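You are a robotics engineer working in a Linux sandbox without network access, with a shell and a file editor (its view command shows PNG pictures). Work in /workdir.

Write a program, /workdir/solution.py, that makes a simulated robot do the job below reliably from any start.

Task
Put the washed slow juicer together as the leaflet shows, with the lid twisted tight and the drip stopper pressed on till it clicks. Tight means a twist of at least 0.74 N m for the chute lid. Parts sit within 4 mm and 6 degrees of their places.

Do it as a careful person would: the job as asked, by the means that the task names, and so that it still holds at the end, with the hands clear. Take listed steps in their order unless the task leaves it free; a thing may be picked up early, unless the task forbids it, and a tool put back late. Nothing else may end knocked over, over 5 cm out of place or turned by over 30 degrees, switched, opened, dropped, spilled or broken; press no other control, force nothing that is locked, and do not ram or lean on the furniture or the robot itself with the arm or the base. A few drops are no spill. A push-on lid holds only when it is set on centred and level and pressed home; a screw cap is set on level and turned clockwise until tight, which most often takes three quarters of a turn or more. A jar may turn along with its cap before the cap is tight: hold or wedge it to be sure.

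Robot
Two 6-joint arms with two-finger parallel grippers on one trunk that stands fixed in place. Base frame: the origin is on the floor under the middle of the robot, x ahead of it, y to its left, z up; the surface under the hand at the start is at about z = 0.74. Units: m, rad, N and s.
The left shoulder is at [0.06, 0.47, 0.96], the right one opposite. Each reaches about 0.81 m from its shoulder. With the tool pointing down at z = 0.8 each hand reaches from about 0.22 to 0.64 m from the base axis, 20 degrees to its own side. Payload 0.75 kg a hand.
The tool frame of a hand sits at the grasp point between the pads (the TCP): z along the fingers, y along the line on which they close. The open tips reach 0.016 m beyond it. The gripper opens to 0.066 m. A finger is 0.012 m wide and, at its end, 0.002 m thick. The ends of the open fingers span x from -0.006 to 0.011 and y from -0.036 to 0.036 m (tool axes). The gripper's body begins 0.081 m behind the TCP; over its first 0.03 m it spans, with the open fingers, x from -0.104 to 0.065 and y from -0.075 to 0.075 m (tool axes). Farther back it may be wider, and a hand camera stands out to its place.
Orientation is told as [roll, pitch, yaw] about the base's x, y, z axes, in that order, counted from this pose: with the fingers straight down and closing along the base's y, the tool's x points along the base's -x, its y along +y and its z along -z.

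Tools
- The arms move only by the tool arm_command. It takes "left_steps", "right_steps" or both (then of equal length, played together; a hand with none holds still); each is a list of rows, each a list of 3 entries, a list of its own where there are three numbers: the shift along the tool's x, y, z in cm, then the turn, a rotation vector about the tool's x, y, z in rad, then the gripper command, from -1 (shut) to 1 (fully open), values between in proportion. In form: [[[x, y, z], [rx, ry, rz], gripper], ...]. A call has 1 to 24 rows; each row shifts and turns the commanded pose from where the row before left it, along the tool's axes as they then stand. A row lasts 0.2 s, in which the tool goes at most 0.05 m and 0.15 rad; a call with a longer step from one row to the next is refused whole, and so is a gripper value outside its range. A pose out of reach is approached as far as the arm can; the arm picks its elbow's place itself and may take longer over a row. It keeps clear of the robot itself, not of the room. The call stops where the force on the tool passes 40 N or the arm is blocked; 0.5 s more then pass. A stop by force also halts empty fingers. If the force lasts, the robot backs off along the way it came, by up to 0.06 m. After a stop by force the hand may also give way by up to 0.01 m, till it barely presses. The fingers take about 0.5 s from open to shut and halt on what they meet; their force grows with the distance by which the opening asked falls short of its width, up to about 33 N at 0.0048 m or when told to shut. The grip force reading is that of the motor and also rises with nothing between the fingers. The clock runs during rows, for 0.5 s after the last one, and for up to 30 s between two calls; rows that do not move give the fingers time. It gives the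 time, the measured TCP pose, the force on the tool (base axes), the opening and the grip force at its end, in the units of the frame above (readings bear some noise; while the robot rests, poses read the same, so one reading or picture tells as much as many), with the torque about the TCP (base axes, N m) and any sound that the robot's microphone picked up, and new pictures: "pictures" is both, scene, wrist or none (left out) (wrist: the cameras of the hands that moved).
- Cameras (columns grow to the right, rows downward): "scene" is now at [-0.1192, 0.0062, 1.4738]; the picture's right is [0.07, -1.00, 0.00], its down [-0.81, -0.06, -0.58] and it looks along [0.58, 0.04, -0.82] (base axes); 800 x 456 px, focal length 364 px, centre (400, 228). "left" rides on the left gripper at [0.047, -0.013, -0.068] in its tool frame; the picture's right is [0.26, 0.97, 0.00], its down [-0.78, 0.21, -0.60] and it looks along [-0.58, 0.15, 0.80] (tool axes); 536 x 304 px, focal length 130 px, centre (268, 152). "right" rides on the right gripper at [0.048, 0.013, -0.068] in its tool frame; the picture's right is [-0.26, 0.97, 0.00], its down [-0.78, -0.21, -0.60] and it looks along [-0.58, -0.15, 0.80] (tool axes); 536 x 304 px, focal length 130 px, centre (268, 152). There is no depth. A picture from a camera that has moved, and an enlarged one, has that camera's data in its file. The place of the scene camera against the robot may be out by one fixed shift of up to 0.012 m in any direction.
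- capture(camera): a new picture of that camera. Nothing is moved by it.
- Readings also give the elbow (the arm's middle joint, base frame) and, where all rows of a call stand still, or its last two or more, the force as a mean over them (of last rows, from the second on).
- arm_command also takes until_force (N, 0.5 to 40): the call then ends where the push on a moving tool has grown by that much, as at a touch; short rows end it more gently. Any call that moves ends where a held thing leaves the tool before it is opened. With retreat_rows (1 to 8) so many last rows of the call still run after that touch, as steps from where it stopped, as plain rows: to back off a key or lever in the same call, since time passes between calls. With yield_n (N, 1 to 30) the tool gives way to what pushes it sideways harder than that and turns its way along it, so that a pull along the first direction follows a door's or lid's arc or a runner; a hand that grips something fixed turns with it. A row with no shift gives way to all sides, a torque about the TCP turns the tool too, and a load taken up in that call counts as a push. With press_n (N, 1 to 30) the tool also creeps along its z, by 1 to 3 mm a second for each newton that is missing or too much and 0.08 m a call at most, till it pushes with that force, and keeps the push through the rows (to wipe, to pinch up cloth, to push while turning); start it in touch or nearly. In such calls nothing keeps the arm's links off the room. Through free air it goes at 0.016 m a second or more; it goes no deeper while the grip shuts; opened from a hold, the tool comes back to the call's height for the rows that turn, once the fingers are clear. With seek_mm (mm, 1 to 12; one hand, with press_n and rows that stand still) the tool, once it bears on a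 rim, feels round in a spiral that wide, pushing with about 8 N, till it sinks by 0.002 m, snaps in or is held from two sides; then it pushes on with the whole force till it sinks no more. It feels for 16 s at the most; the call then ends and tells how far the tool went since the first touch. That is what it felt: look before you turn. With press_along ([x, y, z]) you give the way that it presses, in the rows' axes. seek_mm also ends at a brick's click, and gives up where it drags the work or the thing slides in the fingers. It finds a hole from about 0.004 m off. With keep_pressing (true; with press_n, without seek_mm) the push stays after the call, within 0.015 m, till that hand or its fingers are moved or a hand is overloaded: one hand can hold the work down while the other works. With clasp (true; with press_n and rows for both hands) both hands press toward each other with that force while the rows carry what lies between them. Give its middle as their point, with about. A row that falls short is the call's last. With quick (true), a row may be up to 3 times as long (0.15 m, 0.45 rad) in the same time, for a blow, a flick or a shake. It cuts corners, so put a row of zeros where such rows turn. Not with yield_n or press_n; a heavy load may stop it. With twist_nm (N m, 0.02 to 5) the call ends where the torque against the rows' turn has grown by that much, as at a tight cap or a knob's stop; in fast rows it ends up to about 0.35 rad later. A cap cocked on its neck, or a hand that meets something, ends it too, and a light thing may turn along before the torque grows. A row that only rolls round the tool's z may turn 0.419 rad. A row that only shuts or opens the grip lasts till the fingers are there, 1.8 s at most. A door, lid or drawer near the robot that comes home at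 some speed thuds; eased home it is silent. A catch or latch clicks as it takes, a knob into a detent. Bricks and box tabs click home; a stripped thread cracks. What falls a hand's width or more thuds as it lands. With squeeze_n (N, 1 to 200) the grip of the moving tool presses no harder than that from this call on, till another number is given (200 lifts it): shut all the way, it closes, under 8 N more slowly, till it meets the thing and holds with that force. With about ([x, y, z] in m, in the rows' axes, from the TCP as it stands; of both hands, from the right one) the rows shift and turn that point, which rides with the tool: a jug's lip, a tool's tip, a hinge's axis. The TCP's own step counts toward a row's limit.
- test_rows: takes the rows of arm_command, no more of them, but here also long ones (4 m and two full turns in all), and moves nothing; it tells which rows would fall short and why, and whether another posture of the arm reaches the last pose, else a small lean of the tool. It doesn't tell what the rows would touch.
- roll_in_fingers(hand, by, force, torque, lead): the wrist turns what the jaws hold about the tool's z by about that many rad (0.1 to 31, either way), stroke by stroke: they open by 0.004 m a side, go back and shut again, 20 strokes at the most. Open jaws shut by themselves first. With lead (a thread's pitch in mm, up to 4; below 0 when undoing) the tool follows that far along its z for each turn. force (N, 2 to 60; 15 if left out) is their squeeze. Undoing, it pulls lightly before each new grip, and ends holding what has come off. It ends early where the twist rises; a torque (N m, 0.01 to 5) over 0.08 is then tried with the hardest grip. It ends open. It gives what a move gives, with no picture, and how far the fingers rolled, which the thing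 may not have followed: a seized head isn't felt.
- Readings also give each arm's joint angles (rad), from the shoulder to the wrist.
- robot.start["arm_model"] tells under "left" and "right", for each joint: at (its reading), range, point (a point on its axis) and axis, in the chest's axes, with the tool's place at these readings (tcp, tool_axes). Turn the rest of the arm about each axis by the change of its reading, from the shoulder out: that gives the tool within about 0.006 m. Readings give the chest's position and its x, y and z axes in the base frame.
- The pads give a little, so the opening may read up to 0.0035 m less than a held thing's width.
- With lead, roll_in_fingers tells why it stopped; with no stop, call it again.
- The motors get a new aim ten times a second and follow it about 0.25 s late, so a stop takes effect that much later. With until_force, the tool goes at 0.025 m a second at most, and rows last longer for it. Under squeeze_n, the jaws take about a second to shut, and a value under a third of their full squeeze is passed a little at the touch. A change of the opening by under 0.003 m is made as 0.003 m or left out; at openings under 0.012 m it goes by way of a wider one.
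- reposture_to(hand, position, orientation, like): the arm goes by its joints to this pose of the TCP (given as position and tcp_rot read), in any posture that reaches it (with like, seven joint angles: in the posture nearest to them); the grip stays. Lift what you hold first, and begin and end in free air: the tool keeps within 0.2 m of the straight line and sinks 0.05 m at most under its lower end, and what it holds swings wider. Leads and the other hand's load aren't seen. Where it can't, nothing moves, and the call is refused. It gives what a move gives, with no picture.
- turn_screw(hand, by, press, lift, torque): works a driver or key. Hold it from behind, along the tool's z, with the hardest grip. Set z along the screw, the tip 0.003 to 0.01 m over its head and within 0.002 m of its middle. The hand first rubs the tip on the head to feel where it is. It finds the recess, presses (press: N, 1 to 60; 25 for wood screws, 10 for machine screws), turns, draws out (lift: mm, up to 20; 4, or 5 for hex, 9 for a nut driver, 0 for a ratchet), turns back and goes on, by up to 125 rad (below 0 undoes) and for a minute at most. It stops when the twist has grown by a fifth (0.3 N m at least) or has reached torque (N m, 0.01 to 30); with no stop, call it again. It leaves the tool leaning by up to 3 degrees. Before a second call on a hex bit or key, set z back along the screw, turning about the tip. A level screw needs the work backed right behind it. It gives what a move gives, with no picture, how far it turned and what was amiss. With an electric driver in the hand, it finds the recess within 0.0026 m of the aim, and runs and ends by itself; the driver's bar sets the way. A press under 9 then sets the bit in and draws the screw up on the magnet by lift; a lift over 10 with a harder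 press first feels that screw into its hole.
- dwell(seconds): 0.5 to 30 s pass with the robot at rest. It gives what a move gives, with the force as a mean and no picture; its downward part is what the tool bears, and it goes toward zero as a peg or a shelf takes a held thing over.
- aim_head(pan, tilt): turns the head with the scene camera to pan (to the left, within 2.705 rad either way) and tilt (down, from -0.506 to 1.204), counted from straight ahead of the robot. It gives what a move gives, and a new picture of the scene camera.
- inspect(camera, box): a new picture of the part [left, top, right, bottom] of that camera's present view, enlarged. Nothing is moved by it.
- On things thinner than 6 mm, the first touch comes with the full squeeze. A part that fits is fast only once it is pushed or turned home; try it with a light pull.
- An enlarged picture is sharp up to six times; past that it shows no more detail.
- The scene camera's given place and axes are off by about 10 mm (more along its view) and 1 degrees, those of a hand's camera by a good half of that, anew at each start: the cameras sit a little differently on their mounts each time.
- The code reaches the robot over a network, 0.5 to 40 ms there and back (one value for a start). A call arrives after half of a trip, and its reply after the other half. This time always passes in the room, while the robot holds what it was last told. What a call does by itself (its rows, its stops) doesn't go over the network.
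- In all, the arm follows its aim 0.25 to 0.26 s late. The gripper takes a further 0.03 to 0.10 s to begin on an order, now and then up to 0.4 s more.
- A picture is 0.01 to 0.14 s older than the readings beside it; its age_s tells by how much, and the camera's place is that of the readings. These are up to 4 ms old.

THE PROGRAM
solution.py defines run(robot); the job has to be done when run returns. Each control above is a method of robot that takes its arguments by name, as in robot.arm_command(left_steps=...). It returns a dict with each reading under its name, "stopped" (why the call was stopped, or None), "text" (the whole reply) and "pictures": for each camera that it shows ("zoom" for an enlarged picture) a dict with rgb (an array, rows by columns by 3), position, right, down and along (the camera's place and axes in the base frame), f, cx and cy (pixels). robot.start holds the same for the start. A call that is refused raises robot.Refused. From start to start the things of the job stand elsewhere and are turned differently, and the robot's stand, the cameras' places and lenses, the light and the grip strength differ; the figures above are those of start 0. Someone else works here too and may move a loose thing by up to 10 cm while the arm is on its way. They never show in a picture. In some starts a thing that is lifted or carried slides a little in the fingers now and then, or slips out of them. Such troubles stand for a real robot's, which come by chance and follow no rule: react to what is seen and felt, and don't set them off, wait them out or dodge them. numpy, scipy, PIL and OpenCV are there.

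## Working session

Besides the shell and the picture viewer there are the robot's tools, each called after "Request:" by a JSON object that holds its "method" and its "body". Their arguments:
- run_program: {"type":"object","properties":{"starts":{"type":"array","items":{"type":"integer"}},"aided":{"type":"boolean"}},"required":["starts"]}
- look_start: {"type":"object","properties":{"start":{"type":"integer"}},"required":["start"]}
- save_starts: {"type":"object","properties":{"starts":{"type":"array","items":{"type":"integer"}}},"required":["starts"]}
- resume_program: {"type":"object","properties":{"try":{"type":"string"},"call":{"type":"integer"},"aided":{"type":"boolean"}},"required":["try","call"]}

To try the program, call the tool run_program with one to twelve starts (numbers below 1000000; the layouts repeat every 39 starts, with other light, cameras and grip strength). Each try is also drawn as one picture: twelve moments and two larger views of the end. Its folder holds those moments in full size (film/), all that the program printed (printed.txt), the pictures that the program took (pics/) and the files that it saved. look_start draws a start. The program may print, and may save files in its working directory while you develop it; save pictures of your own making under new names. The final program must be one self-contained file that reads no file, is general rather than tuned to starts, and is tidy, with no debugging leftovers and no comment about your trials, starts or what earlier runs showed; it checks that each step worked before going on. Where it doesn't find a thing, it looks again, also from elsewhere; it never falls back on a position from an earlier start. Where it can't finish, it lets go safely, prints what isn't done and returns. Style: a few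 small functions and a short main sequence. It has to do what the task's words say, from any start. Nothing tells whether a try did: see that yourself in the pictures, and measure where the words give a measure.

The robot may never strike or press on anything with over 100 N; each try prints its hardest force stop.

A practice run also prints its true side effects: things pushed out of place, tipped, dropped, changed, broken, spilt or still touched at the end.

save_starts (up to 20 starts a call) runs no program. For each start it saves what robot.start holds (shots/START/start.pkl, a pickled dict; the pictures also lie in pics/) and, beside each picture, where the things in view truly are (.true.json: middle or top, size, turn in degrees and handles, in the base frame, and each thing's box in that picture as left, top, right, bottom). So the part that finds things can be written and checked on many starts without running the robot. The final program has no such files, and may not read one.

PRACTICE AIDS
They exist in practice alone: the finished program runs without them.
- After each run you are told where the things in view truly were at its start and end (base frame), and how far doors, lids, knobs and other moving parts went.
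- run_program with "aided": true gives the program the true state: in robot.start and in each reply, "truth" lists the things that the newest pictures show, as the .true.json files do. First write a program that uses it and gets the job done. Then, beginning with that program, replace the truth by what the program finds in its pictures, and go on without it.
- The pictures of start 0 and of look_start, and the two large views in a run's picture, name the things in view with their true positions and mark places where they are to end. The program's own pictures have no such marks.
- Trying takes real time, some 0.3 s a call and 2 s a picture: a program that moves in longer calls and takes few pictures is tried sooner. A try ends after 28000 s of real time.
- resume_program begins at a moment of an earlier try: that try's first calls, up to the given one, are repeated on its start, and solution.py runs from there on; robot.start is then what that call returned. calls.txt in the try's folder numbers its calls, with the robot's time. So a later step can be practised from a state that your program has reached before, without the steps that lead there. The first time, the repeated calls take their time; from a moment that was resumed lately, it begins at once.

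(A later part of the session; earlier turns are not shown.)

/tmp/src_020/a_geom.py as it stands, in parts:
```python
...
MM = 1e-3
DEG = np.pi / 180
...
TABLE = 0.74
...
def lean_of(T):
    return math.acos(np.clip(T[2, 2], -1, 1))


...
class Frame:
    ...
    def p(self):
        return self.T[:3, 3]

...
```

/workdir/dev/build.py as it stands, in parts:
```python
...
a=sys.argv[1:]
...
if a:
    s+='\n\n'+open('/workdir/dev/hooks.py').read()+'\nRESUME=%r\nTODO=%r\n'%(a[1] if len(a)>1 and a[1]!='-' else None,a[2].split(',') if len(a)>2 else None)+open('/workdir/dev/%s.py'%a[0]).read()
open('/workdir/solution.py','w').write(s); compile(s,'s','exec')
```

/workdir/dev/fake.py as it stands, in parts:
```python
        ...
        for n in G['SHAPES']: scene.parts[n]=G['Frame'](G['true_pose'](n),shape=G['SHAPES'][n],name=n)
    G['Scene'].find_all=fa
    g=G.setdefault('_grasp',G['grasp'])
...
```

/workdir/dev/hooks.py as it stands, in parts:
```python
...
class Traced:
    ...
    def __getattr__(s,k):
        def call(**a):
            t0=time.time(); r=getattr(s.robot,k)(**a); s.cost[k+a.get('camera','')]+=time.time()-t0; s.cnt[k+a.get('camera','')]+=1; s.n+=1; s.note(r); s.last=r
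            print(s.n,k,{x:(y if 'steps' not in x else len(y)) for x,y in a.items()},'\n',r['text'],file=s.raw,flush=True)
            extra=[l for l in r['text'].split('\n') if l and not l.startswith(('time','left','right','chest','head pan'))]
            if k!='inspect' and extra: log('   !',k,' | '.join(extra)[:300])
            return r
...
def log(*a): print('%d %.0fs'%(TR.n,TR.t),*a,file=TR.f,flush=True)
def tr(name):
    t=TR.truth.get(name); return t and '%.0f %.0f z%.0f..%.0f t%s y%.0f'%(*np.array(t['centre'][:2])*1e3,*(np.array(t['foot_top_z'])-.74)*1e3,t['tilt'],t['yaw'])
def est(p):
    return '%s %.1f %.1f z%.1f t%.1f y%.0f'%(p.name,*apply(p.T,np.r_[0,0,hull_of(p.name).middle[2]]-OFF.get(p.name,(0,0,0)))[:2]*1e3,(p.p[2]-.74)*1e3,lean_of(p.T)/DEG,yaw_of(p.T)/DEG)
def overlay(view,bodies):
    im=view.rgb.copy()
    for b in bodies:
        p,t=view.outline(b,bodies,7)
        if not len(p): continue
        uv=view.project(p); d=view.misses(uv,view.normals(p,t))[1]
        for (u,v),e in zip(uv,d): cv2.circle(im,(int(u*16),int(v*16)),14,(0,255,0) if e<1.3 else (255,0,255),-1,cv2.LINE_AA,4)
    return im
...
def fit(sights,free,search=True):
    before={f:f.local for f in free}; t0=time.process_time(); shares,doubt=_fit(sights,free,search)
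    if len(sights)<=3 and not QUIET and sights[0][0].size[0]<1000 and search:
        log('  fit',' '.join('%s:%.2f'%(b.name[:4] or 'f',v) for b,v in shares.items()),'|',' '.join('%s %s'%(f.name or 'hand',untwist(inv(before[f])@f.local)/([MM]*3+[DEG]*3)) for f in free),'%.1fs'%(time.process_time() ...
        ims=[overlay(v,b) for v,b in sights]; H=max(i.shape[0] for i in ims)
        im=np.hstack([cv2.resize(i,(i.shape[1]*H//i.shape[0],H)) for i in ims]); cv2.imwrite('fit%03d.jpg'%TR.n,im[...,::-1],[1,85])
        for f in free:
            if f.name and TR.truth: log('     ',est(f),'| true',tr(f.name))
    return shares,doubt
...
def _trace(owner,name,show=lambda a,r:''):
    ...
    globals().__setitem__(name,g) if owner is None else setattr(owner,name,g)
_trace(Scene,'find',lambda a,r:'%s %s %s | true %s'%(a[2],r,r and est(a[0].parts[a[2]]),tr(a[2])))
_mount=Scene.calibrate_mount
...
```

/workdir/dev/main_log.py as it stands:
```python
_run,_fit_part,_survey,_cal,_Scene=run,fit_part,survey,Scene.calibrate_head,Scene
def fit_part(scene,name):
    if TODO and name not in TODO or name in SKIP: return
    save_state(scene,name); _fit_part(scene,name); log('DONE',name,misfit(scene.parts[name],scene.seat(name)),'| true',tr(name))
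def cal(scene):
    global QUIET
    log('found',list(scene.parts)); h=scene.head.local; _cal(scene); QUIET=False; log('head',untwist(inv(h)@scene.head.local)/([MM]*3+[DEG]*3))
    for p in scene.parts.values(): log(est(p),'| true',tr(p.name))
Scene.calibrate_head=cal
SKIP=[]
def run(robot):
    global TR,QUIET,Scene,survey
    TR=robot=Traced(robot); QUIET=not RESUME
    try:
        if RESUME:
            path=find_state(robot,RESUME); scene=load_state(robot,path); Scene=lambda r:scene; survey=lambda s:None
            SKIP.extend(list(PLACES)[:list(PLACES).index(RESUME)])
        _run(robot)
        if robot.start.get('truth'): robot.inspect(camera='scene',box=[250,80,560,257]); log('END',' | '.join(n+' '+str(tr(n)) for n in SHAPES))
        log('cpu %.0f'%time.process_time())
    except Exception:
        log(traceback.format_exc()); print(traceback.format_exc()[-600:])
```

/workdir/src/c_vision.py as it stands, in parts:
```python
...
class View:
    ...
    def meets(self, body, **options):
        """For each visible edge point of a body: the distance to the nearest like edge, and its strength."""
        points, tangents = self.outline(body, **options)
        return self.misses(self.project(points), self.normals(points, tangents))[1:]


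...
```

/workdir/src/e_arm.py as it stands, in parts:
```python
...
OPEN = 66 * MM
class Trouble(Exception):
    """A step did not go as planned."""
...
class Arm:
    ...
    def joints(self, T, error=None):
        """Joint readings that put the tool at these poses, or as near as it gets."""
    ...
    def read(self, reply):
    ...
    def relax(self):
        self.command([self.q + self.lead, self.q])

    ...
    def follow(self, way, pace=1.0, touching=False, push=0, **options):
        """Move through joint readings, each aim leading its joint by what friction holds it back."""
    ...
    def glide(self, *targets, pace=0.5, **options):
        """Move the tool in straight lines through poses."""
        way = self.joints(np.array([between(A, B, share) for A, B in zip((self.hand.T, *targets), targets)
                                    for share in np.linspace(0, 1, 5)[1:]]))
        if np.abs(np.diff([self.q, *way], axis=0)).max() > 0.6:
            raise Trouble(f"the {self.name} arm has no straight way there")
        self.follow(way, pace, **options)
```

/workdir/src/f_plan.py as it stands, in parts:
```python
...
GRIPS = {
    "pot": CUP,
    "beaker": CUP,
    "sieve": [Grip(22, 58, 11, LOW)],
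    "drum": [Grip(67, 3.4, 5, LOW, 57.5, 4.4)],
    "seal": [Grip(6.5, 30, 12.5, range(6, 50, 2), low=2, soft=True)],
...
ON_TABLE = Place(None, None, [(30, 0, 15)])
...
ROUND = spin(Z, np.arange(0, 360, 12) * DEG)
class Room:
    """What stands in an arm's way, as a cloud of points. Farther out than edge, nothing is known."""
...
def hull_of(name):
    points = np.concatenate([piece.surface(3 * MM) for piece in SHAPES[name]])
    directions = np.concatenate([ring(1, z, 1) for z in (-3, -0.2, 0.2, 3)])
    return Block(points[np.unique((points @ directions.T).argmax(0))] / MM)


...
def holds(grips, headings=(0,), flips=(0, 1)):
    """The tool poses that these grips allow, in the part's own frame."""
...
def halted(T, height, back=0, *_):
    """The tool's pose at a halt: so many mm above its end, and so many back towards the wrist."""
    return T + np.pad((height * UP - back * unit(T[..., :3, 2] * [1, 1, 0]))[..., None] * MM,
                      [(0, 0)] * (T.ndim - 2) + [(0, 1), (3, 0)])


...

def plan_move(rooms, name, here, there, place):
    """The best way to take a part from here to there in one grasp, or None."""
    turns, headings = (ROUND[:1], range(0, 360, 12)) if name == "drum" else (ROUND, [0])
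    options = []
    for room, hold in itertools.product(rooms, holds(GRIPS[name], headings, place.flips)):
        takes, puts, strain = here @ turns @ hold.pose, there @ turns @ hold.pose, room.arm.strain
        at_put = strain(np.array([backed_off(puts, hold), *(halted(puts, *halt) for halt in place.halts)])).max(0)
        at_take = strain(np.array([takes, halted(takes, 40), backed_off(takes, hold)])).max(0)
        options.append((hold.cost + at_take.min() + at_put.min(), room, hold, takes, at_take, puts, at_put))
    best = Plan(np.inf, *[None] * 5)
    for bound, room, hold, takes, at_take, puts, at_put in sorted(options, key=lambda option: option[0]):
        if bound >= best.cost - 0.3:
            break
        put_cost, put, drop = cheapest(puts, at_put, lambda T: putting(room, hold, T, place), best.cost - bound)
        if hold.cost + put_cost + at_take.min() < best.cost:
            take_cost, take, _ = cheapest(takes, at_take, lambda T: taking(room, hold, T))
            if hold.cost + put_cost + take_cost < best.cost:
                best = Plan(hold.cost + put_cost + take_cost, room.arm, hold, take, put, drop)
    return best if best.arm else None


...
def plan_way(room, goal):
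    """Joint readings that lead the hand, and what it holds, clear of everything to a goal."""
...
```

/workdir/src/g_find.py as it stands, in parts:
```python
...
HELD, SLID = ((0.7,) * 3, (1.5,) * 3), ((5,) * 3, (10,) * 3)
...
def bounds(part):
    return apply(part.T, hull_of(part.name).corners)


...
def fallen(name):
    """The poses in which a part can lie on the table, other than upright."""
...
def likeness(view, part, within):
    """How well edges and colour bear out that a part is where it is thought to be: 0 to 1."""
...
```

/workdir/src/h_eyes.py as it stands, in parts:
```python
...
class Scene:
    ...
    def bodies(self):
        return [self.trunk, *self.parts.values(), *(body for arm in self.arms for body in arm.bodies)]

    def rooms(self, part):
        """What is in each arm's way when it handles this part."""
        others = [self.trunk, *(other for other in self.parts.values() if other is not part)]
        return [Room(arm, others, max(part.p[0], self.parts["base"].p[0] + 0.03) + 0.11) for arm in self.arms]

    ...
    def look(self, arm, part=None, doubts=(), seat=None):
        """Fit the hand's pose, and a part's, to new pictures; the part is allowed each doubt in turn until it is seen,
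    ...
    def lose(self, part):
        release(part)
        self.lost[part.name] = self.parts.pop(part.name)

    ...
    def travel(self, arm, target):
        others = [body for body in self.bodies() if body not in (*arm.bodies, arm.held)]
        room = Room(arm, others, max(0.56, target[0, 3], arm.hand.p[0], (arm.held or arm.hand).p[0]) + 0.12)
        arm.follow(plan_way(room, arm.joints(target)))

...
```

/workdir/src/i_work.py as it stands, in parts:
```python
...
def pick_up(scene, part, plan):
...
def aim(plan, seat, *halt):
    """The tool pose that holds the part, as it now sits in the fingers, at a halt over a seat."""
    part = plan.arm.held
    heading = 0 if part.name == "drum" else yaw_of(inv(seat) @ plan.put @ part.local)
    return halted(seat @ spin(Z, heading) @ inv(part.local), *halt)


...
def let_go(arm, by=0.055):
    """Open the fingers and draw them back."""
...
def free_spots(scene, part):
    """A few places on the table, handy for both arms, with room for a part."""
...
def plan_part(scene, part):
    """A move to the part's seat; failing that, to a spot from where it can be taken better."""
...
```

```bash
cd /workdir && python3 - <<'E'
def sub(p,a,b):
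    s=open(p).read(); assert s.count(a)==1,(p,a,s.count(a)); open(p,'w').write(s.replace(a,b))
sub('src/f_plan.py','''def plan_move(rooms, name, here, there, place):
    """The best way to take a part from here to there in one grasp, or None."""
    turns, headings = (ROUND[:1], range(0, 360, 12)) if name == "drum" else (ROUND, [0])
    options = []
    for room, hold in itertools.product(rooms, holds(GRIPS[name], headings, place.flips)):''','''def plan_move(rooms, name, here, there, place):
    """The best way to take a part from here to there in one grasp, or None."""
    turns, headings = (ROUND[:1], range(0, 360, 12)) if name == "drum" else (ROUND, [0])
    grips = GRIPS[name]
    if lean_of(there) > 20 * DEG:
        grips = [grip if grip.radius else grip._replace(leans=range(50, 141, 10)) for grip in grips]
    options = []
    for room, hold in itertools.product(rooms, holds(grips, headings, place.flips)):''')
sub('dev/hooks.py',"""_trace(Scene,'find',""","""_trace(None,'trace',lambda a,r:'%s %.2f %s | true %s'%(a[1],r[0],r[1] and '%.2f '%likeness(a[0],r[1],2)+est(r[1]),tr(a[1])))
_trace(Scene,'confirm',lambda a,r:'%s %s'%(r,est(a[1])))
_trace(Scene,'find',""")
sub('dev/hooks.py',"""        ims=[overlay(v,b) for v,b in sights]""","""        if len(sights)==2: log('     per view',[['%s %d %.2f'%(f.name,len(d),np.mean(d<1.3)) for d in [v.meets(f)[0]] if len(d)] for v,b in sights for f in free if f.name])
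        ims=[overlay(v,b) for v,b in sights]""")
sub('dev/hooks.py',"""            extra=[l for l in r['text'].split('\\n') if l and not l.startswith(('time','left','right','chest','head pan'))]""","""            extra=[l for l in r['text'].split('\\n') if l and not l.startswith(('time','left','right','chest','head pan','stops so far'))]""")
E
cat dev/main_log.py > dev/main_lie.py; cat >> dev/main_lie.py <<'E'
_move,_fp,_run2=move,fit_part,run
def lay(scene,part):
    want=dict(pot=90,pusher=81,auger=98,cage=85,basket=86,lid=124,beaker=90)[part.name]; R=list(fallen(part.name)); t=min((lean_of(r) for r in R),key=lambda t:abs(t/DEG-want))
    R=[r for r in R if abs(lean_of(r)-t)<1e-3]
    for spot in free_spots(scene,part):
        for k in RNG.permutation(len(R))[:5]:
            T=R[k].copy(); T[:2,3]=spot[:2,3]-T[:2,:3]@hull_of(part.name).middle; T[2,3]+=TABLE+.002
            if plan:=plan_move(scene.rooms(part),part.name,part.T,T,ON_TABLE):
                pick_up(scene,part,plan); arm=plan.arm; scene.travel(arm,halted(plan.put,40)); scene.look(arm,part,[HELD,SLID]); log('LAY',est(part))
                arm.glide(halted(arm.hand.T,(TABLE-bounds(part)[:,2].min())/MM+2),pace=.3,touching=True); arm.relax(); let_go(arm); scene.lose(part); raise Trouble('laid')
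def drop(scene,part):
    plan,seat,place=plan_part(scene,part); pick_up(scene,part,plan); arm=plan.arm
    h=place.halts[0]; target=aim(plan,seat,max(h[0],plan.drop),h[1]); others=[b for b in scene.bodies() if b not in (*arm.bodies,arm.held)]
    way=plan_way(Room(arm,others,max(.56,target[0,3],arm.hand.p[0],arm.held.p[0])+.12),arm.joints(target))
    Q=np.concatenate([np.linspace(a,b,2+int(np.abs(b-a).max()/.02)) for a,b in zip([arm.q,*way],way)]); k=int(RNG.uniform(.3,.8)*len(Q))
    arm.follow(Q[:k+1]); log('DROP',est(part)); arm.opening=min(OPEN,arm.width+.014); arm.follow(Q[k:k+4]); raise Trouble('dropped')
def move(scene,part):
    if part.name in LIE: LIE.remove(part.name); lay(scene,part)
    if part.name in DROP: DROP.remove(part.name); drop(scene,part)
    _move(scene,part)
def fit_part(scene,name):
    try: _fp(scene,name)
    except Trouble as e:
        log('FAILED',name,e,'| true',tr(name)); print('failed',name,e)
        if name in('drum','lid','hopper'): raise
        if name=='beaker': SKIP.append('sieve')
def run(robot):
    global RNG,LIE,DROP
    RNG=np.random.default_rng(int(abs(robot.start['left_position'][0])*1e4))
    LIE=[RNG.choice(['pot','beaker']),RNG.choice(['cage','basket']),RNG.choice(['auger','auger','lid'])]; DROP=['pusher',RNG.choice(['sieve','stopper','seal'])]
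    _run2(robot)
E
python3 dev/build.py main_lie && export OMP_NUM_THREADS=1 OPENBLAS_NUM_THREADS=1 && sed -i "s/    G\['Scene'\].find_all=fa/    G['Scene'].find_all=fa; G['View'].since=lambda s,e,b:s; G['recover']=lambda sc,v,n:sc.parts.__setitem__(n,sc.lost.pop(n))/" dev/fake.py && timeout 500 python3 dev/fake.py 3; grep -n "LAY\|DROP\|PLAN.*lean\|FAILED\|Trace\|Error" /tmp/fake3/log.txt | cut -c1-120 | head -50
```

```text
The juicer is put together.
3 time 516 calls 612 []
32:33 17s PLAN pot right lean 10 flip 0 pinch 0 cost 0.3 drop 0 0.1s
66:65 36s PLAN beaker right lean 60 flip 0 pinch 0 cost 3.1 drop 0 0.1s
79:79 51s LAY beaker 328.2 -161.8 z71.0 t90.0 y63
92:88 62s PLAN beaker left lean 46 flip 1 pinch 0 cost 3.6 drop 0 0.9s
129:123 93s PLAN sieve left lean 10 flip 0 pinch 0 cost 3.7 drop 0 2.1s
141:134 103s DROP sieve 352.4 43.7 z116.7 t0.0 y-174
159:150 117s PLAN sieve left lean 10 flip 0 pinch 0 cost 3.9 drop 0 1.6s
193:182 137s PLAN drum left lean 17 flip 0 pinch 1 cost 1.2 drop 0 2.3s
230:217 158s PLAN stopper left lean 10 flip 0 pinch 0 cost 3.2 drop 0 1.3s
282:266 197s PLAN seal left lean 14 flip 1 pinch 0 cost 10.7 drop 22 5.9s
319:301 222s PLAN cage left lean 22 flip 0 pinch 1 cost 3.1 drop 0 0.3s
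333:316 240s LAY cage 300.9 -161.8 z90.8 t84.7 y-12
346:325 255s PLAN cage right lean 40 flip 0 pinch 1 cost 11.2 drop 24 7.2s
379:356 279s PLAN basket left lean 22 flip 0 pinch 1 cost 8.9 drop 19 5.6s
412:387 301s PLAN auger right lean 60 flip 1 pinch 0 cost 5.2 drop 0 0.5s
425:401 315s LAY auger 328.2 -161.8 z79.1 t98.5 y36
437:409 325s PLAN auger right lean 65 flip 1 pinch 0 cost 6.7 drop 5 2.7s
474:444 352s PLAN lid right lean 40 flip 0 pinch 0 cost 2.0 drop 0 0.1s
570:521 435s PLAN hopper right lean 45 flip 0 pinch 1 cost 4.3 drop 0 0.1s
604:553 459s PLAN pusher right lean 50 flip 0 pinch 0 cost 3.0 drop 0 0.1s
616:564 470s DROP pusher 488.0 -126.2 z224.8 t25.1 y-91
634:580 487s PLAN pusher left lean 40 flip 0 pinch 0 cost 1.6 drop 0 0.1s
```

Request:
{"method": "run_program", "body": {"starts": [39,42,45,47,49,51,52,54,56,57], "aided": true}}

```text
start 39: the program ran to its end; ended at 1223 s after 773 calls; force stops 0; side effects: none; picture: runs/022_start39/film.png
truly, at the start (base frame, m): juicer motor base middle [0.466, 0.007, 0.831], turned -78.0 degrees; juice beaker middle [0.324, -0.361, 0.782], turned -112.0 degrees; pulp pot middle [0.418, -0.272, 0.782], turned -81.0 degrees; froth sieve middle [0.295, -0.214, 0.753], turned 96.0 degrees; juicer drum middle [0.489, 0.238, 0.78], turned -90.0 degrees; shaft seal middle [0.268, 0.168, 0.745], turned -39.0 degrees; wiper cage middle [0.455, 0.417, 0.773], turned -9.0 degrees; strainer basket middle [0.315, 0.44, 0.774], turned -11.0 degrees; juicer auger middle [0.591, -0.358, 0.778], turned 65.0 degrees; fruit hopper middle [0.454, -0.445, 0.763], turned -109.0 degrees; fruit pusher middle [0.286, 0.017, 0.786], turned 72.0 degrees; drip stopper middle [0.232, 0.099, 0.749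], turned -14.0 degrees; chute lid middle [0.579, -0.225, 0.777], turned -93.0 degrees
truly, at the end (base frame, m): juicer motor base middle [0.466, 0.007, 0.831], turned -78.0 degrees; juice beaker middle [0.39, 0.064, 0.794], turned 177.0 degrees; pulp pot middle [0.418, -0.073, 0.794], turned 76.0 degrees; froth sieve middle [0.353, -0.044, 0.759], turned 88.0 degrees; juicer drum middle [0.481, 0.009, 0.9], turned -79.0 degrees; shaft seal middle [0.49, 0.012, 0.871], turned 123.0 degrees; wiper cage middle [0.49, 0.013, 0.899], turned -107.0 degrees; strainer basket middle [0.491, 0.013, 0.9], turned 104.0 degrees; fruit hopper middle [0.491, 0.012, 1.014], turned -159.0 degrees; fruit pusher middle [0.49, 0.012, 1.002], turned 139.0 degrees; drip stopper middle [0.406, 0.057, 0.895], turned 36.0 degrees; chute lid middle [0.49, 0.013, 0.965], turned 169.0 degrees
failed sieve dropped; the sieve is not where it was
The juicer is put together.

start 42: the program ran to its end; ended at 1127 s after 766 calls; force stops 0; side effects: none; picture: runs/022_start42/film.png
truly, at the start (base frame, m): juicer motor base middle [0.467, 0.038, 0.831], turned -94.0 degrees; juice beaker middle [0.657, -0.285, 0.782], turned -21.0 degrees; pulp pot middle [0.358, -0.167, 0.782], turned 154.0 degrees; froth sieve middle [0.269, -0.011, 0.753], turned 176.0 degrees; juicer drum middle [0.457, 0.302, 0.78], turned -88.0 degrees; shaft seal middle [0.293, 0.335, 0.745], turned 17.0 degrees; wiper cage middle [0.454, 0.467, 0.773], turned -78.0 degrees; strainer basket middle [0.281, 0.492, 0.774], turned 142.0 degrees; juicer auger middle [0.495, -0.305, 0.778], turned -90.0 degrees; fruit hopper middle [0.377, -0.332, 0.763], turned 17.0 degrees; fruit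 pusher middle [0.246, -0.325, 0.786], turned -42.0 degrees; drip stopper middle [0.226, 0.318, 0.749], turned -163.0 degrees; chute lid middle [0.49, -0.16, 0.777], turned -90.0 degrees
truly, at the end (base frame, m): juicer motor base middle [0.467, 0.038, 0.831], turned -94.0 degrees; juice beaker middle [0.409, 0.112, 0.794], turned 18.0 degrees; pulp pot middle [0.401, -0.027, 0.794], turned -91.0 degrees; froth sieve middle [0.41, 0.111, 0.836], turned -158.0 degrees; juicer drum middle [0.482, 0.037, 0.9], turned -94.0 degrees; shaft seal middle [0.492, 0.036, 0.871], turned -162.0 degrees; wiper cage middle [0.492, 0.037, 0.899], turned 167.0 degrees; strainer basket middle [0.491, 0.035, 0.9], turned 10.0 degrees; juicer auger middle [0.492, 0.037, 0.914], turned -172.0 degrees; fruit hopper middle [0.492, 0.038, 1.014], turned 133.0 degrees; fruit pusher middle [0.492, 0.038, 1.002], turned -80.0 degrees; drip stopper middle [0.422, 0.102, 0.895], turned -61.0 degrees; chute lid middle [0.492, 0.038, 0.965], turned -130.0 degrees
The juicer is put together.

start 45: the program ran to its end; ended at 1149 s after 826 calls; force stops 0; side effects: none; picture: runs/022_start45/film.png
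truly, at the start (base frame, m): juicer motor base middle [0.493, -0.04, 0.831], turned -90.0 degrees; juice beaker middle [0.301, -0.123, 0.782], turned -64.0 degrees; pulp pot middle [0.557, -0.406, 0.782], turned -178.0 degrees; froth sieve middle [0.278, -0.256, 0.753], turned -156.0 degrees; juicer drum middle [0.483, 0.169, 0.78], turned -92.0 degrees; shaft seal middle [0.317, 0.15, 0.745], turned -6.0 degrees; wiper cage middle [0.495, 0.414, 0.773], turned -1.0 degrees; strainer basket middle [0.267, 0.322, 0.774], turned -172.0 degrees; juicer auger middle [0.528, -0.502, 0.778], turned 100.0 degrees; fruit hopper middle [0.293, -0.434, 0.763], turned -87.0 degrees; fruit pusher middle [0.375, -0.303, 0.786], turned -16.0 degrees; drip stopper middle [0.263, 0.134, 0.749], turned -25.0 degrees; chute lid middle [0.511, -0.25, 0.777], turned -92.0 degrees
truly, at the end (base frame, m): juicer motor base middle [0.493, -0.04, 0.831], turned -90.0 degrees; juice beaker middle [0.43, 0.028, 0.794], turned -45.0 degrees; pulp pot middle [0.431, -0.11, 0.794], turned -68.0 degrees; froth sieve middle [0.429, 0.028, 0.836], turned -101.0 degrees; juicer drum middle [0.508, -0.041, 0.9], turned -91.0 degrees; shaft seal middle [0.518, -0.04, 0.871], turned 4.0 degrees; wiper cage middle [0.518, -0.04, 0.899], turned 44.0 degrees; strainer basket middle [0.519, -0.039, 0.9], turned -16.0 degrees; juicer auger middle [0.518, -0.04, 0.914], turned -161.0 degrees; fruit hopper middle [0.519, -0.039, 1.014], turned -164.0 degrees; fruit pusher middle [0.519, -0.038, 1.002], turned 40.0 degrees; drip stopper middle [0.445, 0.021, 0.895], turned 16.0 degrees; chute lid middle [0.518, -0.04, 0.965], turned -129.0 degrees
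failed seal no grasp takes the seal to its place
The juicer is put together.

start 47: the program ran to its end; ended at 1102 s after 669 calls; force stops 0; side effects: none; picture: runs/022_start47/film.png
truly, at the start (base frame, m): juicer motor base middle [0.494, 0.023, 0.831], turned -90.0 degrees; juice beaker middle [0.49, -0.186, 0.782], turned -123.0 degrees; pulp pot middle [0.402, -0.146, 0.782], turned 176.0 degrees; froth sieve middle [0.299, -0.047, 0.753], turned -86.0 degrees; juicer drum middle [0.429, 0.285, 0.78], turned -92.0 degrees; shaft seal middle [0.296, 0.297, 0.745], turned -135.0 degrees; wiper cage middle [0.512, 0.5, 0.773], turned -89.0 degrees; strainer basket middle [0.366, 0.459, 0.774], turned 131.0 degrees; juicer auger middle [0.236, -0.32, 0.778], turned -23.0 degrees; fruit hopper middle [0.396, -0.321, 0.763], turned -85.0 degrees; fruit pusher middle [0.216, -0.222, 0.786], turned 104.0 degrees; drip stopper middle [0.259, 0.121, 0.749], turned -50.0 degrees; chute lid middle [0.652, -0.202, 0.777], turned 151.0 degrees
truly, at the end (base frame, m): juicer motor base middle [0.494, 0.023, 0.831], turned -90.0 degrees; juice beaker middle [0.431, 0.092, 0.794], turned 98.0 degrees; pulp pot middle [0.431, -0.047, 0.794], turned 167.0 degrees; froth sieve middle [0.418, 0.074, 0.85], turned -60.0 degrees; juicer drum middle [0.509, 0.022, 0.9], turned -90.0 degrees; shaft seal middle [0.518, 0.023, 0.871], turned 11.0 degrees; wiper cage middle [0.519, 0.023, 0.899], turned 133.0 degrees; strainer basket middle [0.519, 0.024, 0.901], turned 162.0 degrees; fruit hopper middle [0.519, 0.023, 1.014], turned 47.0 degrees; fruit pusher middle [0.525, 0.0, 1.036], turned 179.0 degrees; drip stopper middle [0.445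, 0.083, 0.895], turned -7.0 degrees; chute lid middle [0.519, 0.023, 0.965], turned 102.0 degrees
failed sieve dropped; no grasp takes the sieve to its place
failed pusher dropped; no grasp takes the pusher to its place
The juicer is put together.

start 49: the program ran to its end; ended at 1380 s after 895 calls; force stops 1, the hardest at 40 N; side effects: none; picture: runs/022_start49/film.png
truly, at the start (base frame, m): juicer motor base middle [0.521, 0.011, 0.831], turned -99.0 degrees; juice beaker middle [0.418, -0.174, 0.782], turned 54.0 degrees; pulp pot middle [0.296, -0.112, 0.782], turned 136.0 degrees; froth sieve middle [0.265, -0.325, 0.753], turned -7.0 degrees; juicer drum middle [0.523, 0.263, 0.78], turned -90.0 degrees; shaft seal middle [0.267, 0.169, 0.745], turned -42.0 degrees; wiper cage middle [0.528, 0.496, 0.773], turned 17.0 degrees; strainer basket middle [0.342, 0.353, 0.774], turned 40.0 degrees; juicer auger middle [0.642, -0.406, 0.778], turned 38.0 degrees; fruit hopper middle [0.389, -0.329, 0.763], turned 71.0 degrees; fruit pusher middle [0.502, -0.329, 0.786], turned 87.0 degrees; drip stopper middle [0.362, 0.195, 0.749], turned -20.0 degrees; chute lid middle [0.669, -0.243, 0.777], turned -120.0 degrees
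truly, at the end (base frame, m): juicer motor base middle [0.521, 0.011, 0.831], turned -99.0 degrees; juice beaker middle [0.468, 0.089, 0.795], turned -34.0 degrees; pulp pot middle [0.449, -0.048, 0.795], turned 120.0 degrees; froth sieve middle [0.357, -0.165, 0.753], turned -85.0 degrees; juicer drum middle [0.535, 0.008, 0.9], turned -100.0 degrees; shaft seal middle [0.546, 0.008, 0.871], turned 169.0 degrees; wiper cage middle [0.546, 0.008, 0.899], turned 50.0 degrees; strainer basket middle [0.283, -0.049, 0.786], turned -75.0 degrees; juicer auger middle [0.347, 0.16, 0.77], turned -139.0 degrees; fruit hopper middle [0.547, 0.008, 1.014], turned -166.0 degrees; fruit pusher middle [0.556, -0.152, 0.763], turned 7.0 degrees; drip stopper middle [0.482, 0.079, 0.895], turned -10.0 degrees; chute lid middle [0.546, 0.008, 0.966], turned 139.0 degrees
failed sieve dropped; no grasp takes the sieve to its place
failed seal no grasp takes the seal to its place
failed basket laid; no grasp takes the basket to its place
failed auger laid; the auger is not where it was
failed pusher dropped; no grasp takes the pusher to its place
The juicer is put together.

start 51: the program ran to its end; ended at 880 s after 652 calls; force stops 0; side effects: none; picture: runs/022_start51/film.png
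truly, at the start (base frame, m): juicer motor base middle [0.464, -0.049, 0.831], turned -90.0 degrees; juice beaker middle [0.261, -0.141, 0.782], turned -118.0 degrees; pulp pot middle [0.331, -0.267, 0.782], turned -156.0 degrees; froth sieve middle [0.238, -0.27, 0.753], turned 166.0 degrees; juicer drum middle [0.485, 0.182, 0.78], turned -92.0 degrees; shaft seal middle [0.289, 0.137, 0.745], turned -178.0 degrees; wiper cage middle [0.544, 0.399, 0.773], turned -35.0 degrees; strainer basket middle [0.302, 0.378, 0.774], turned -143.0 degrees; juicer auger middle [0.517, -0.438, 0.778], turned -99.0 degrees; fruit hopper middle [0.276, -0.443, 0.763], turned 164.0 degrees; fruit pusher middle [0.439, -0.325, 0.786], turned -137.0 degrees; drip stopper middle [0.251, 0.016, 0.749], turned 118.0 degrees; chute lid middle [0.679, -0.261, 0.777], turned -148.0 degrees; leaflet middle [0.752, 0.197, 0.873], turned -93.0 degrees
truly, at the end (base frame, m): juicer motor base middle [0.464, -0.049, 0.831], turned -90.0 degrees; juice beaker middle [0.402, 0.022, 0.794], turned -78.0 degrees; pulp pot middle [0.401, -0.118, 0.794], turned -149.0 degrees; froth sieve middle [0.402, 0.021, 0.836], turned 173.0 degrees; juicer drum middle [0.478, -0.049, 0.9], turned -91.0 degrees; shaft seal middle [0.488, -0.048, 0.871], turned -175.0 degrees; wiper cage middle [0.375, 0.193, 0.791], turned 58.0 degrees; strainer basket middle [0.489, -0.048, 0.9], turned -53.0 degrees; juicer auger middle [0.488, -0.048, 0.914], turned -34.0 degrees; fruit hopper middle [0.488, -0.047, 1.014], turned 115.0 degrees; fruit pusher middle [0.489, -0.047, 1.002], turned 155.0 degrees; drip stopper middle [0.415, 0.013, 0.895], turned -162.0 degrees; chute lid middle [0.488, -0.048, 0.965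], turned 140.0 degrees
failed cage laid; no grasp takes the cage to its place
The juicer is put together.

start 52: the program ran to its end; ended at 1756 s after 797 calls; force stops 0; side effects: none; picture: runs/022_start52/film.png
truly, at the start (base frame, m): juicer motor base middle [0.418, -0.003, 0.831], turned -94.0 degrees; juice beaker middle [0.341, -0.248, 0.782], turned 0.0 degrees; pulp pot middle [0.252, -0.421, 0.782], turned -171.0 degrees; froth sieve middle [0.253, -0.199, 0.753], turned -82.0 degrees; juicer drum middle [0.508, 0.248, 0.78], turned -73.0 degrees; shaft seal middle [0.228, 0.321, 0.745], turned -65.0 degrees; wiper cage middle [0.534, 0.434, 0.773], turned -107.0 degrees; strainer basket middle [0.377, 0.495, 0.774], turned 121.0 degrees; juicer auger middle [0.592, -0.431, 0.778], turned 107.0 degrees; fruit hopper middle [0.433, -0.421, 0.763], turned -43.0 degrees; fruit pusher middle [0.238, -0.295, 0.786], turned -24.0 degrees; drip stopper middle [0.358, 0.313, 0.749], turned -160.0 degrees; chute lid middle [0.482, -0.237, 0.777], turned 108.0 degrees
truly, at the end (base frame, m): juicer motor base middle [0.418, -0.003, 0.831], turned -94.0 degrees; juice beaker middle [0.359, 0.071, 0.794], turned 13.0 degrees; pulp pot middle [0.351, -0.068, 0.794], turned -11.0 degrees; froth sieve middle [0.361, 0.072, 0.836], turned 134.0 degrees; juicer drum middle [0.433, -0.004, 0.9], turned -95.0 degrees; shaft seal middle [0.375, 0.118, 0.753], turned 79.0 degrees; strainer basket middle [0.442, -0.003, 0.9], turned -11.0 degrees; juicer auger middle [0.346, -0.202, 0.77], turned -110.0 degrees; fruit hopper middle [0.443, -0.004, 1.014], turned 60.0 degrees; fruit pusher middle [0.822, -0.324, 0.763], turned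 -55.0 degrees; drip stopper middle [0.374, 0.062, 0.895], turned 107.0 degrees; chute lid middle [0.443, -0.004, 0.965], turned 79.0 degrees
failed seal dropped; the seal is not where it was
failed auger laid; the auger is not where it was
failed pusher dropped; the pusher is not where it was; no grasp takes the pusher to its place
The juicer is put together.

start 54: the program ran to its end; ended at 966 s after 626 calls; force stops 0; side effects: jc pusher is still touched; picture: runs/022_start54/film.png
truly, at the start (base frame, m): juicer motor base middle [0.413, 0.002, 0.831], turned -93.0 degrees; juice beaker middle [0.342, -0.164, 0.782], turned -90.0 degrees; pulp pot middle [0.359, -0.258, 0.782], turned 88.0 degrees; froth sieve middle [0.239, -0.141, 0.753], turned -80.0 degrees; juicer drum middle [0.43, 0.253, 0.78], turned -127.0 degrees; shaft seal middle [0.242, 0.185, 0.745], turned -59.0 degrees; wiper cage middle [0.518, 0.491, 0.773], turned 71.0 degrees; strainer basket middle [0.359, 0.498, 0.774], turned 168.0 degrees; juicer auger middle [0.672, -0.289, 0.778], turned -87.0 degrees; fruit hopper middle [0.483, -0.481, 0.763], turned 16.0 degrees; fruit pusher middle [0.219, -0.332, 0.786], turned 0.0 degrees; drip stopper middle [0.275, 0.299, 0.749], turned 142.0 degrees; chute lid middle [0.525, -0.242, 0.777], turned 59.0 degrees
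truly, at the end (base frame, m): juicer motor base middle [0.413, 0.002, 0.831], turned -93.0 degrees; juice beaker middle [0.354, 0.076, 0.794], turned 166.0 degrees; pulp pot middle [0.346, -0.063, 0.795], turned 102.0 degrees; froth sieve middle [0.355, 0.076, 0.836], turned 174.0 degrees; juicer drum middle [0.428, 0.001, 0.9], turned -94.0 degrees; shaft seal middle [0.437, 0.002, 0.871], turned -11.0 degrees; strainer basket middle [0.36, 0.227, 0.786], turned 79.0 degrees; fruit hopper middle [0.438, 0.002, 1.014], turned 5.0 degrees; fruit pusher middle [0.183, -0.186, 0.758], turned 80.0 degrees; drip stopper middle [0.367, 0.066, 0.895], turned 61.0 degrees; chute lid middle [0.438, 0.002, 0.965], turned -41.0 degrees
failed basket laid; no grasp takes the basket to its place
failed pusher dropped; no grasp takes the pusher to its place
The juicer is put together.

start 56: the program ran to its end; ended at 1707 s after 1342 calls; force stops 0; side effects: none; picture: runs/022_start56/film.png
truly, at the start (base frame, m): juicer motor base middle [0.455, -0.032, 0.831], turned -96.0 degrees; juice beaker middle [0.403, -0.239, 0.782], turned 137.0 degrees; pulp pot middle [0.404, -0.327, 0.782], turned 95.0 degrees; froth sieve middle [0.301, -0.221, 0.753], turned -119.0 degrees; juicer drum middle [0.548, 0.221, 0.78], turned -74.0 degrees; shaft seal middle [0.292, -0.12, 0.745], turned 164.0 degrees; wiper cage middle [0.611, 0.454, 0.773], turned 17.0 degrees; strainer basket middle [0.418, 0.426, 0.774], turned 113.0 degrees; juicer auger middle [0.567, -0.451, 0.778], turned 29.0 degrees; fruit hopper middle [0.391, -0.54, 0.763], turned 79.0 degrees; fruit pusher middle [0.267, -0.446, 0.786], turned -65.0 degrees; drip stopper middle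 [0.298, 0.086, 0.749], turned -20.0 degrees; chute lid middle [0.722, -0.226, 0.777], turned 164.0 degrees
truly, at the end (base frame, m): juicer motor base middle [0.455, -0.032, 0.831], turned -96.0 degrees; juice beaker middle [0.402, 0.043, 0.795], turned -64.0 degrees; pulp pot middle [0.386, -0.094, 0.794], turned 106.0 degrees; froth sieve middle [0.344, 0.172, 0.753], turned -97.0 degrees; juicer drum middle [0.469, -0.036, 0.9], turned -95.0 degrees; shaft seal middle [0.31, -0.191, 0.754], turned -89.0 degrees; wiper cage middle [0.48, -0.035, 0.899], turned 7.0 degrees; strainer basket middle [0.478, -0.034, 0.9], turned 149.0 degrees; juicer auger middle [0.48, -0.035, 0.91], turned 77.0 degrees; fruit hopper middle [0.479, -0.035, 1.014], turned 96.0 degrees; fruit pusher middle [0.479, -0.035, 1.002], turned 69.0 degrees; drip stopper middle [0.41, 0.031, 0.895], turned -7.0 degrees; chute lid middle [0.479, -0.035, 0.965], turned 98.0 degrees
failed sieve the sieve does not go down onto its seat
failed seal dropped
The juicer is put together.

start 57: the program ran to its end; ended at 1150 s after 780 calls; force stops 0; side effects: none; picture: runs/022_start57/film.png
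truly, at the start (base frame, m): juicer motor base middle [0.514, 0.073, 0.831], turned -90.0 degrees; juice beaker middle [0.495, -0.113, 0.782], turned -99.0 degrees; pulp pot middle [0.405, -0.221, 0.782], turned -26.0 degrees; froth sieve middle [0.305, -0.273, 0.753], turned 130.0 degrees; juicer drum middle [0.557, 0.296, 0.78], turned -88.0 degrees; shaft seal middle [0.343, 0.151, 0.745], turned -97.0 degrees; wiper cage middle [0.578, 0.531, 0.773], turned 33.0 degrees; strainer basket middle [0.337, 0.267, 0.774], turned -166.0 degrees; juicer auger middle [0.575, -0.329, 0.778], turned -36.0 degrees; fruit hopper middle [0.428, -0.377, 0.763], turned 5.0 degrees; fruit pusher middle [0.363, 0.058, 0.786], turned 83.0 degrees; drip stopper middle [0.4, 0.369, 0.749], turned 95.0 degrees; chute lid middle [0.665, -0.155, 0.777], turned -66.0 degrees
truly, at the end (base frame, m): juicer motor base middle [0.514, 0.073, 0.831], turned -90.0 degrees; juice beaker middle [0.452, 0.142, 0.794], turned -136.0 degrees; pulp pot middle [0.451, 0.004, 0.794], turned -11.0 degrees; froth sieve middle [0.452, 0.143, 0.836], turned -106.0 degrees; juicer drum middle [0.529, 0.072, 0.9], turned -91.0 degrees; shaft seal middle [0.539, 0.073, 0.871], turned -123.0 degrees; strainer basket middle [0.539, 0.073, 0.9], turned 140.0 degrees; juicer auger middle [0.538, 0.073, 0.914], turned 26.0 degrees; fruit hopper middle [0.539, 0.074, 1.014], turned 151.0 degrees; fruit pusher middle [0.083, 0.156, 0.068], turned -110.0 degrees; drip stopper middle [0.466, 0.134, 0.895], turned 99.0 degrees; chute lid middle [0.539, 0.073, 0.965], turned -103.0 degrees
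failed pusher dropped; no grasp takes the pusher to its place
The juicer is put together.
```

```bash
cd /workdir; sec(){ awk "/STATE $2 /,/STATE $3 /" runs/022_start$1/log.txt; }; sec 45 seal cage | grep -v "per view\|glide\|trim\|travel\|clear_hands" | cut -c1-190 | tail -32; echo ======; sec 49 seal cage | grep -v "per view\|glide\|trim\|travel\|clear_hands" | cut -c1-190 | tail -32
```

```text
465 595s       drum 500.3 -34.7 z121.2 t0.1 y-90 | true 507 -43 z120..200 t0 y-90
465 595s - take_stock seal misfit [ 394.  -110.5   90.8] | true 518 -41 z126..136 t0 y5 | base base 486.9 -32.3 z0.0 t0.0 y-89 true 493 -40 z0..182 t0 y-90 1.9s
465 595s PLAN seal None 2.3s
465 595s PLAN seal None 1.1s
465 595s PLAN seal None 3.5s
465 595s PLAN seal None 3.1s
465 595s PLAN seal None 4.9s
465 595s PLAN seal None 3.4s
465 595s PLAN seal None 0.5s
465 595s PLAN seal None 1.1s
465 595s PLAN seal None 1.0s
465 595s PLAN seal None 0.9s
465 595s PLAN seal None 1.2s
465 595s TROUBLE in plan_part Trouble no grasp takes the seal to its place
468 595s   fit base:0.67 drum:0.66 | base [ 0. -0.  0. -0. -0. -0.] drum [ 0.   0.1 -0.   0.  -0.  -0. ] 0.4s
468 595s       base 486.9 -32.3 z0.0 t0.0 y-89 | true 493 -40 z0..182 t0 y-90
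468 595s       drum 500.4 -34.7 z121.2 t0.1 y-90 | true 507 -43 z120..200 t0 y-90
468 595s - take_stock seal misfit [ 394.  -110.5   90.8] | true 518 -41 z126..136 t0 y5 | base base 486.9 -32.3 z0.0 t0.0 y-89 true 493 -40 z0..182 t0 y-90 1.5s
468 595s PLAN seal None 2.3s
468 595s PLAN seal None 0.7s
468 595s PLAN seal None 2.8s
468 595s PLAN seal None 2.2s
468 595s PLAN seal None 3.7s
468 595s PLAN seal None 2.8s
468 595s PLAN seal None 0.4s
468 595s PLAN seal None 0.9s
468 595s PLAN seal None 0.9s
468 595s PLAN seal None 1.0s
468 595s PLAN seal None 1.0s
468 595s TROUBLE in plan_part Trouble no grasp takes the seal to its place
468 595s FAILED seal no grasp takes the seal to its place | true 518 -41 z126..136 t0 y5
468 595s STATE cage {'arm_command': '216:783s', 'aim_head': '1:6s', 'inspectscene': '161:480s', 'inspectleft': '37:66s', 'inspectright': '53:84s'} cpu 303 mem 278784
======
545 671s       drum 536.9 7.9 z121.3 t0.0 y-100 | true 534 7 z120..200 t0 y-99
545 671s - take_stock seal misfit [ 465.1 -109.8   83.1] | true 546 7 z126..136 t0 y173 | base base 524.8 11.8 z0.0 t0.0 y-100 true 521 11 z0..182 t0 y-99 1.5s
545 671s PLAN seal None 3.1s
545 671s PLAN seal None 1.5s
545 671s PLAN seal None 2.4s
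545 671s PLAN seal None 0.1s
545 671s PLAN seal None 0.2s
545 671s PLAN seal None 3.3s
545 671s PLAN seal None 0.4s
545 671s PLAN seal None 0.7s
545 671s PLAN seal None 0.1s
545 671s PLAN seal None 0.1s
545 671s PLAN seal None 0.7s
545 671s TROUBLE in plan_part Trouble no grasp takes the seal to its place
548 671s   fit base:0.66 drum:0.69 | base [ 0.  0.  0. -0.  0.  0.] drum [-0.  0. -0.  0.  0.  0.] 0.3s
548 671s       base 524.8 11.8 z0.0 t0.0 y-100 | true 521 11 z0..182 t0 y-99
548 671s       drum 537.0 7.9 z121.3 t0.0 y-100 | true 534 7 z120..200 t0 y-99
548 671s - take_stock seal misfit [ 465.2 -109.8   83.1] | true 546 7 z126..136 t0 y173 | base base 524.8 11.8 z0.0 t0.0 y-100 true 521 11 z0..182 t0 y-99 1.3s
548 671s PLAN seal None 2.9s
548 671s PLAN seal None 1.6s
548 671s PLAN seal None 2.3s
548 671s PLAN seal None 0.2s
548 671s PLAN seal None 0.2s
548 671s PLAN seal None 2.6s
548 671s PLAN seal None 0.3s
548 671s PLAN seal None 0.6s
548 671s PLAN seal None 0.1s
548 671s PLAN seal None 0.1s
548 671s PLAN seal None 0.6s
548 671s TROUBLE in plan_part Trouble no grasp takes the seal to its place
548 671s FAILED seal no grasp takes the seal to its place | true 546 7 z126..136 t0 y173
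548 671s STATE cage {'arm_command': '258:872s', 'aim_head': '1:4s', 'inspectscene': '187:507s', 'inspectleft': '39:62s', 'inspectright': '63:102s'} cpu 300 mem 272856
```

```bash
cd /workdir && sec(){ awk "/STATE $2 /,/STATE $3 /" runs/022_start$1/log.txt; }; sec 45 seal cage | grep -v "per view\|glide\|trim\|travel\|clear_hands\|PLAN seal None\|  drum \|  base " | cut -c1-170 | awk '$1>=415' | head -50 | tail -42; echo ======; sec 49 seal cage | grep  "trace\|confirm\|lose\|find\|tamp\|TROUBLE\|take_stock" | cut -c1-150 | head -20
```

```text
421 528s   fit auge:0.89 base:0.49 drum:0.63 stop:0.92 siev:0.93 pot:0.80 | hand [-0.2 -0.2 -0.1  0.  -0.  -0.1] auger [-0.2  0.  -0.   0.1  0.2 -0. ] 1.1s
421 528s       auger 512.0 -32.1 z149.7 t0.3 y7 | true 518 -40 z150..226 t0 y107
424 531s   fit auge:0.92 base:0.47 drum:0.64 stop:0.94 siev:0.94 pot:0.95 | hand [ 0.2 -0.  -0.  -0.1  0.1  0. ] auger [ 0.1  0.  -0.  -0.  -0.1  0. ] 1.2s
424 531s       auger 510.4 -32.5 z161.1 t0.1 y6 | true 516 -41 z161..238 t0 y107
430 536s   fit auge:0.95 base:0.45 drum:0.64 stop:0.94 siev:0.93 pot:0.95 | hand [-0.   0.1  0.2  0.  -0.   0. ] auger [ 0.1  0.  -0.  -0.  -0.1  0. ] 1.2s
430 536s       auger 509.9 -32.8 z164.8 t0.2 y6 | true 516 -41 z165..241 t0 y107
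430 536s - line_up auger (29, 0, 1.3) misfit [ 1.  30.3  0.2] 4.0s
439 544s   fit auge:0.89 base:0.51 drum:0.64 stop:0.90 siev:0.93 pot:0.95 | hand [-0.2  0.1 -0.1  0.  -0.  -0.1] auger [ 0.6  0.5  0.   0.5 -0.5 -0. ] 1.0s
439 544s       auger 510.8 -32.5 z149.3 t1.0 y7 | true 517 -41 z149..227 t1 y107
442 548s   fit auge:0.93 base:0.39 drum:0.59 f:0.50 | hand [-0.   0.7  0.  -0.   0.  -0.1] auger [ 0.3  0.1 -0.   0.1 -0.2  0. ] 0.9s
442 548s       auger 511.1 -33.2 z216.7 t0.6 y7 | true 517 -41 z216..294 t1 y107
446 555s   fit auge:0.84 bask:0.97 | hand [ 1.6 -0.6  1.7  0.2  0.2  0. ] auger [ 0.1  0.  -0.   0.  -0.  -0. ] 0.3s
446 555s       auger 359.8 163.4 z27.6 t1.1 y30 | true 368 156 z27..105 t1 y131
450 562s - put_aside  2.8s
450 562s - tamp_seal  19.7s
454 569s - trace seal 0.02 0.55 seal 324.4 163.5 z15.4 t91.2 y-180 | true 518 -41 z126..136 t0 y5 9.3s
455 569s   fit seal:0.82 | seal [ 0.3  0.3  1.   0.3  0.  -0. ] 0.1s
455 569s       seal 511.2 -32.3 z126.5 t0.3 y-89 | true 518 -41 z126..136 t0 y5
456 569s   fit seal:0.41 | seal [-0.3 -0.9  0.   3.5  1.6 -0. ] 0.1s
456 569s       seal 324.4 164.7 z15.7 t92.8 y177 | true 518 -41 z126..136 t0 y5
456 569s - confirm False seal 324.4 163.5 z15.4 t91.2 y-180 0.3s
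456 569s - find seal False False | true 518 -41 z126..136 t0 y5 0.8s
457 569s   fit base:0.68 drum:0.68 | base [-0. -0.  0. -0.  0. -0.] drum [ 0. -0. -0.  0. -0.  0.] 0.4s
460 585s   fit auge:0.91 siev:0.75 beak:0.50 base:0.52 bask:0.71 drum:0.50 pot:0.59 stop:0.15 f:0.55 f:0.81 | hand [-0.   0.4 -1.   0.  -0.   0. ] 0.6s
461 585s - find seal False False | true 518 -41 z126..136 t0 y5 0.3s
461 585s - confirm True seal 269.9 285.5 z15.0 t90.8 y103 0.0s
461 585s - find seal True seal 269.9 285.5 z15.0 t90.8 y103 | true 518 -41 z126..136 t0 y5 5.1s
462 595s - look_around  7.0s
462 595s - take_stock seal misfit [ 394.  -110.5   90.8] | true 518 -41 z126..136 t0 y5 | base base 486.9 -32.3 z0.0 t0.0 y-89 true 493 -40 z0..182 t0 y-90 20.3s
462 595s TROUBLE in plan_part Trouble no grasp takes the seal to its place
465 595s   fit base:0.69 drum:0.68 | base [ 0.  0.  0. -0. -0.  0.] drum [ 0.  0. -0. -0. -0. -0.] 0.4s
465 595s - take_stock seal misfit [ 394.  -110.5   90.8] | true 518 -41 z126..136 t0 y5 | base base 486.9 -32.3 z0.0 t0.0 y-89 true 493 -40 z0..182 t0 y-90 1.9s
465 595s TROUBLE in plan_part Trouble no grasp takes the seal to its place
468 595s   fit base:0.67 drum:0.66 | base [ 0. -0.  0. -0. -0. -0.] drum [ 0.   0.1 -0.   0.  -0.  -0. ] 0.4s
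468 595s - take_stock seal misfit [ 394.  -110.5   90.8] | true 518 -41 z126..136 t0 y5 | base base 486.9 -32.3 z0.0 t0.0 y-89 true 493 -40 z0..182 t0 y-90 1.5s
468 595s TROUBLE in plan_part Trouble no grasp takes the seal to its place
468 595s FAILED seal no grasp takes the seal to its place | true 518 -41 z126..136 t0 y5
468 595s STATE cage {'arm_command': '216:783s', 'aim_head': '1:6s', 'inspectscene': '161:480s', 'inspectleft': '37:66s', 'inspectright': '53:84s'} cpu 303 mem 278784
======
416 508s - take_stock seal misfit [ 322.1 -125.5    0. ] | true 267 169 z0..10 t0 y-42 | base base 524.8 11.7 z0.0 t0.0 y-100 true 521 11 z0..182 t0 y
480 582s - take_stock seal misfit [ 2.2 22.5 22.6] | true 545 6 z143..165 t24 y174 | base base 524.7 11.8 z0.0 t0.0 y-100 true 521 11 z0..182 t0 y-99 
491 594s - lose seal 0.0s
530 639s - tamp_seal  16.3s
534 646s - trace seal 0.01 0.54 seal 351.2 150.7 z15.3 t92.1 y-146 | true 546 7 z126..136 t0 y173 9.8s
536 646s - confirm False seal 351.2 150.7 z15.3 t92.1 y-146 0.2s
536 646s - find seal False False | true 546 7 z126..136 t0 y173 0.5s
541 662s - find seal False False | true 546 7 z126..136 t0 y173 0.4s
541 662s - confirm True seal 175.6 292.5 z15.7 t83.1 y179 0.0s
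541 662s - find seal True seal 175.6 292.5 z15.7 t83.1 y179 | true 546 7 z126..136 t0 y173 5.6s
542 671s - take_stock seal misfit [ 465.1 -109.8   83.1] | true 546 7 z126..136 t0 y173 | base base 524.7 11.7 z0.0 t0.0 y-100 true 521 11 z0..182 t0 
542 671s TROUBLE in plan_part Trouble no grasp takes the seal to its place
545 671s - take_stock seal misfit [ 465.1 -109.8   83.1] | true 546 7 z126..136 t0 y173 | base base 524.8 11.8 z0.0 t0.0 y-100 true 521 11 z0..182 t0 
545 671s TROUBLE in plan_part Trouble no grasp takes the seal to its place
548 671s - take_stock seal misfit [ 465.2 -109.8   83.1] | true 546 7 z126..136 t0 y173 | base base 524.8 11.8 z0.0 t0.0 y-100 true 521 11 z0..182 t0 
548 671s TROUBLE in plan_part Trouble no grasp takes the seal to its place
```

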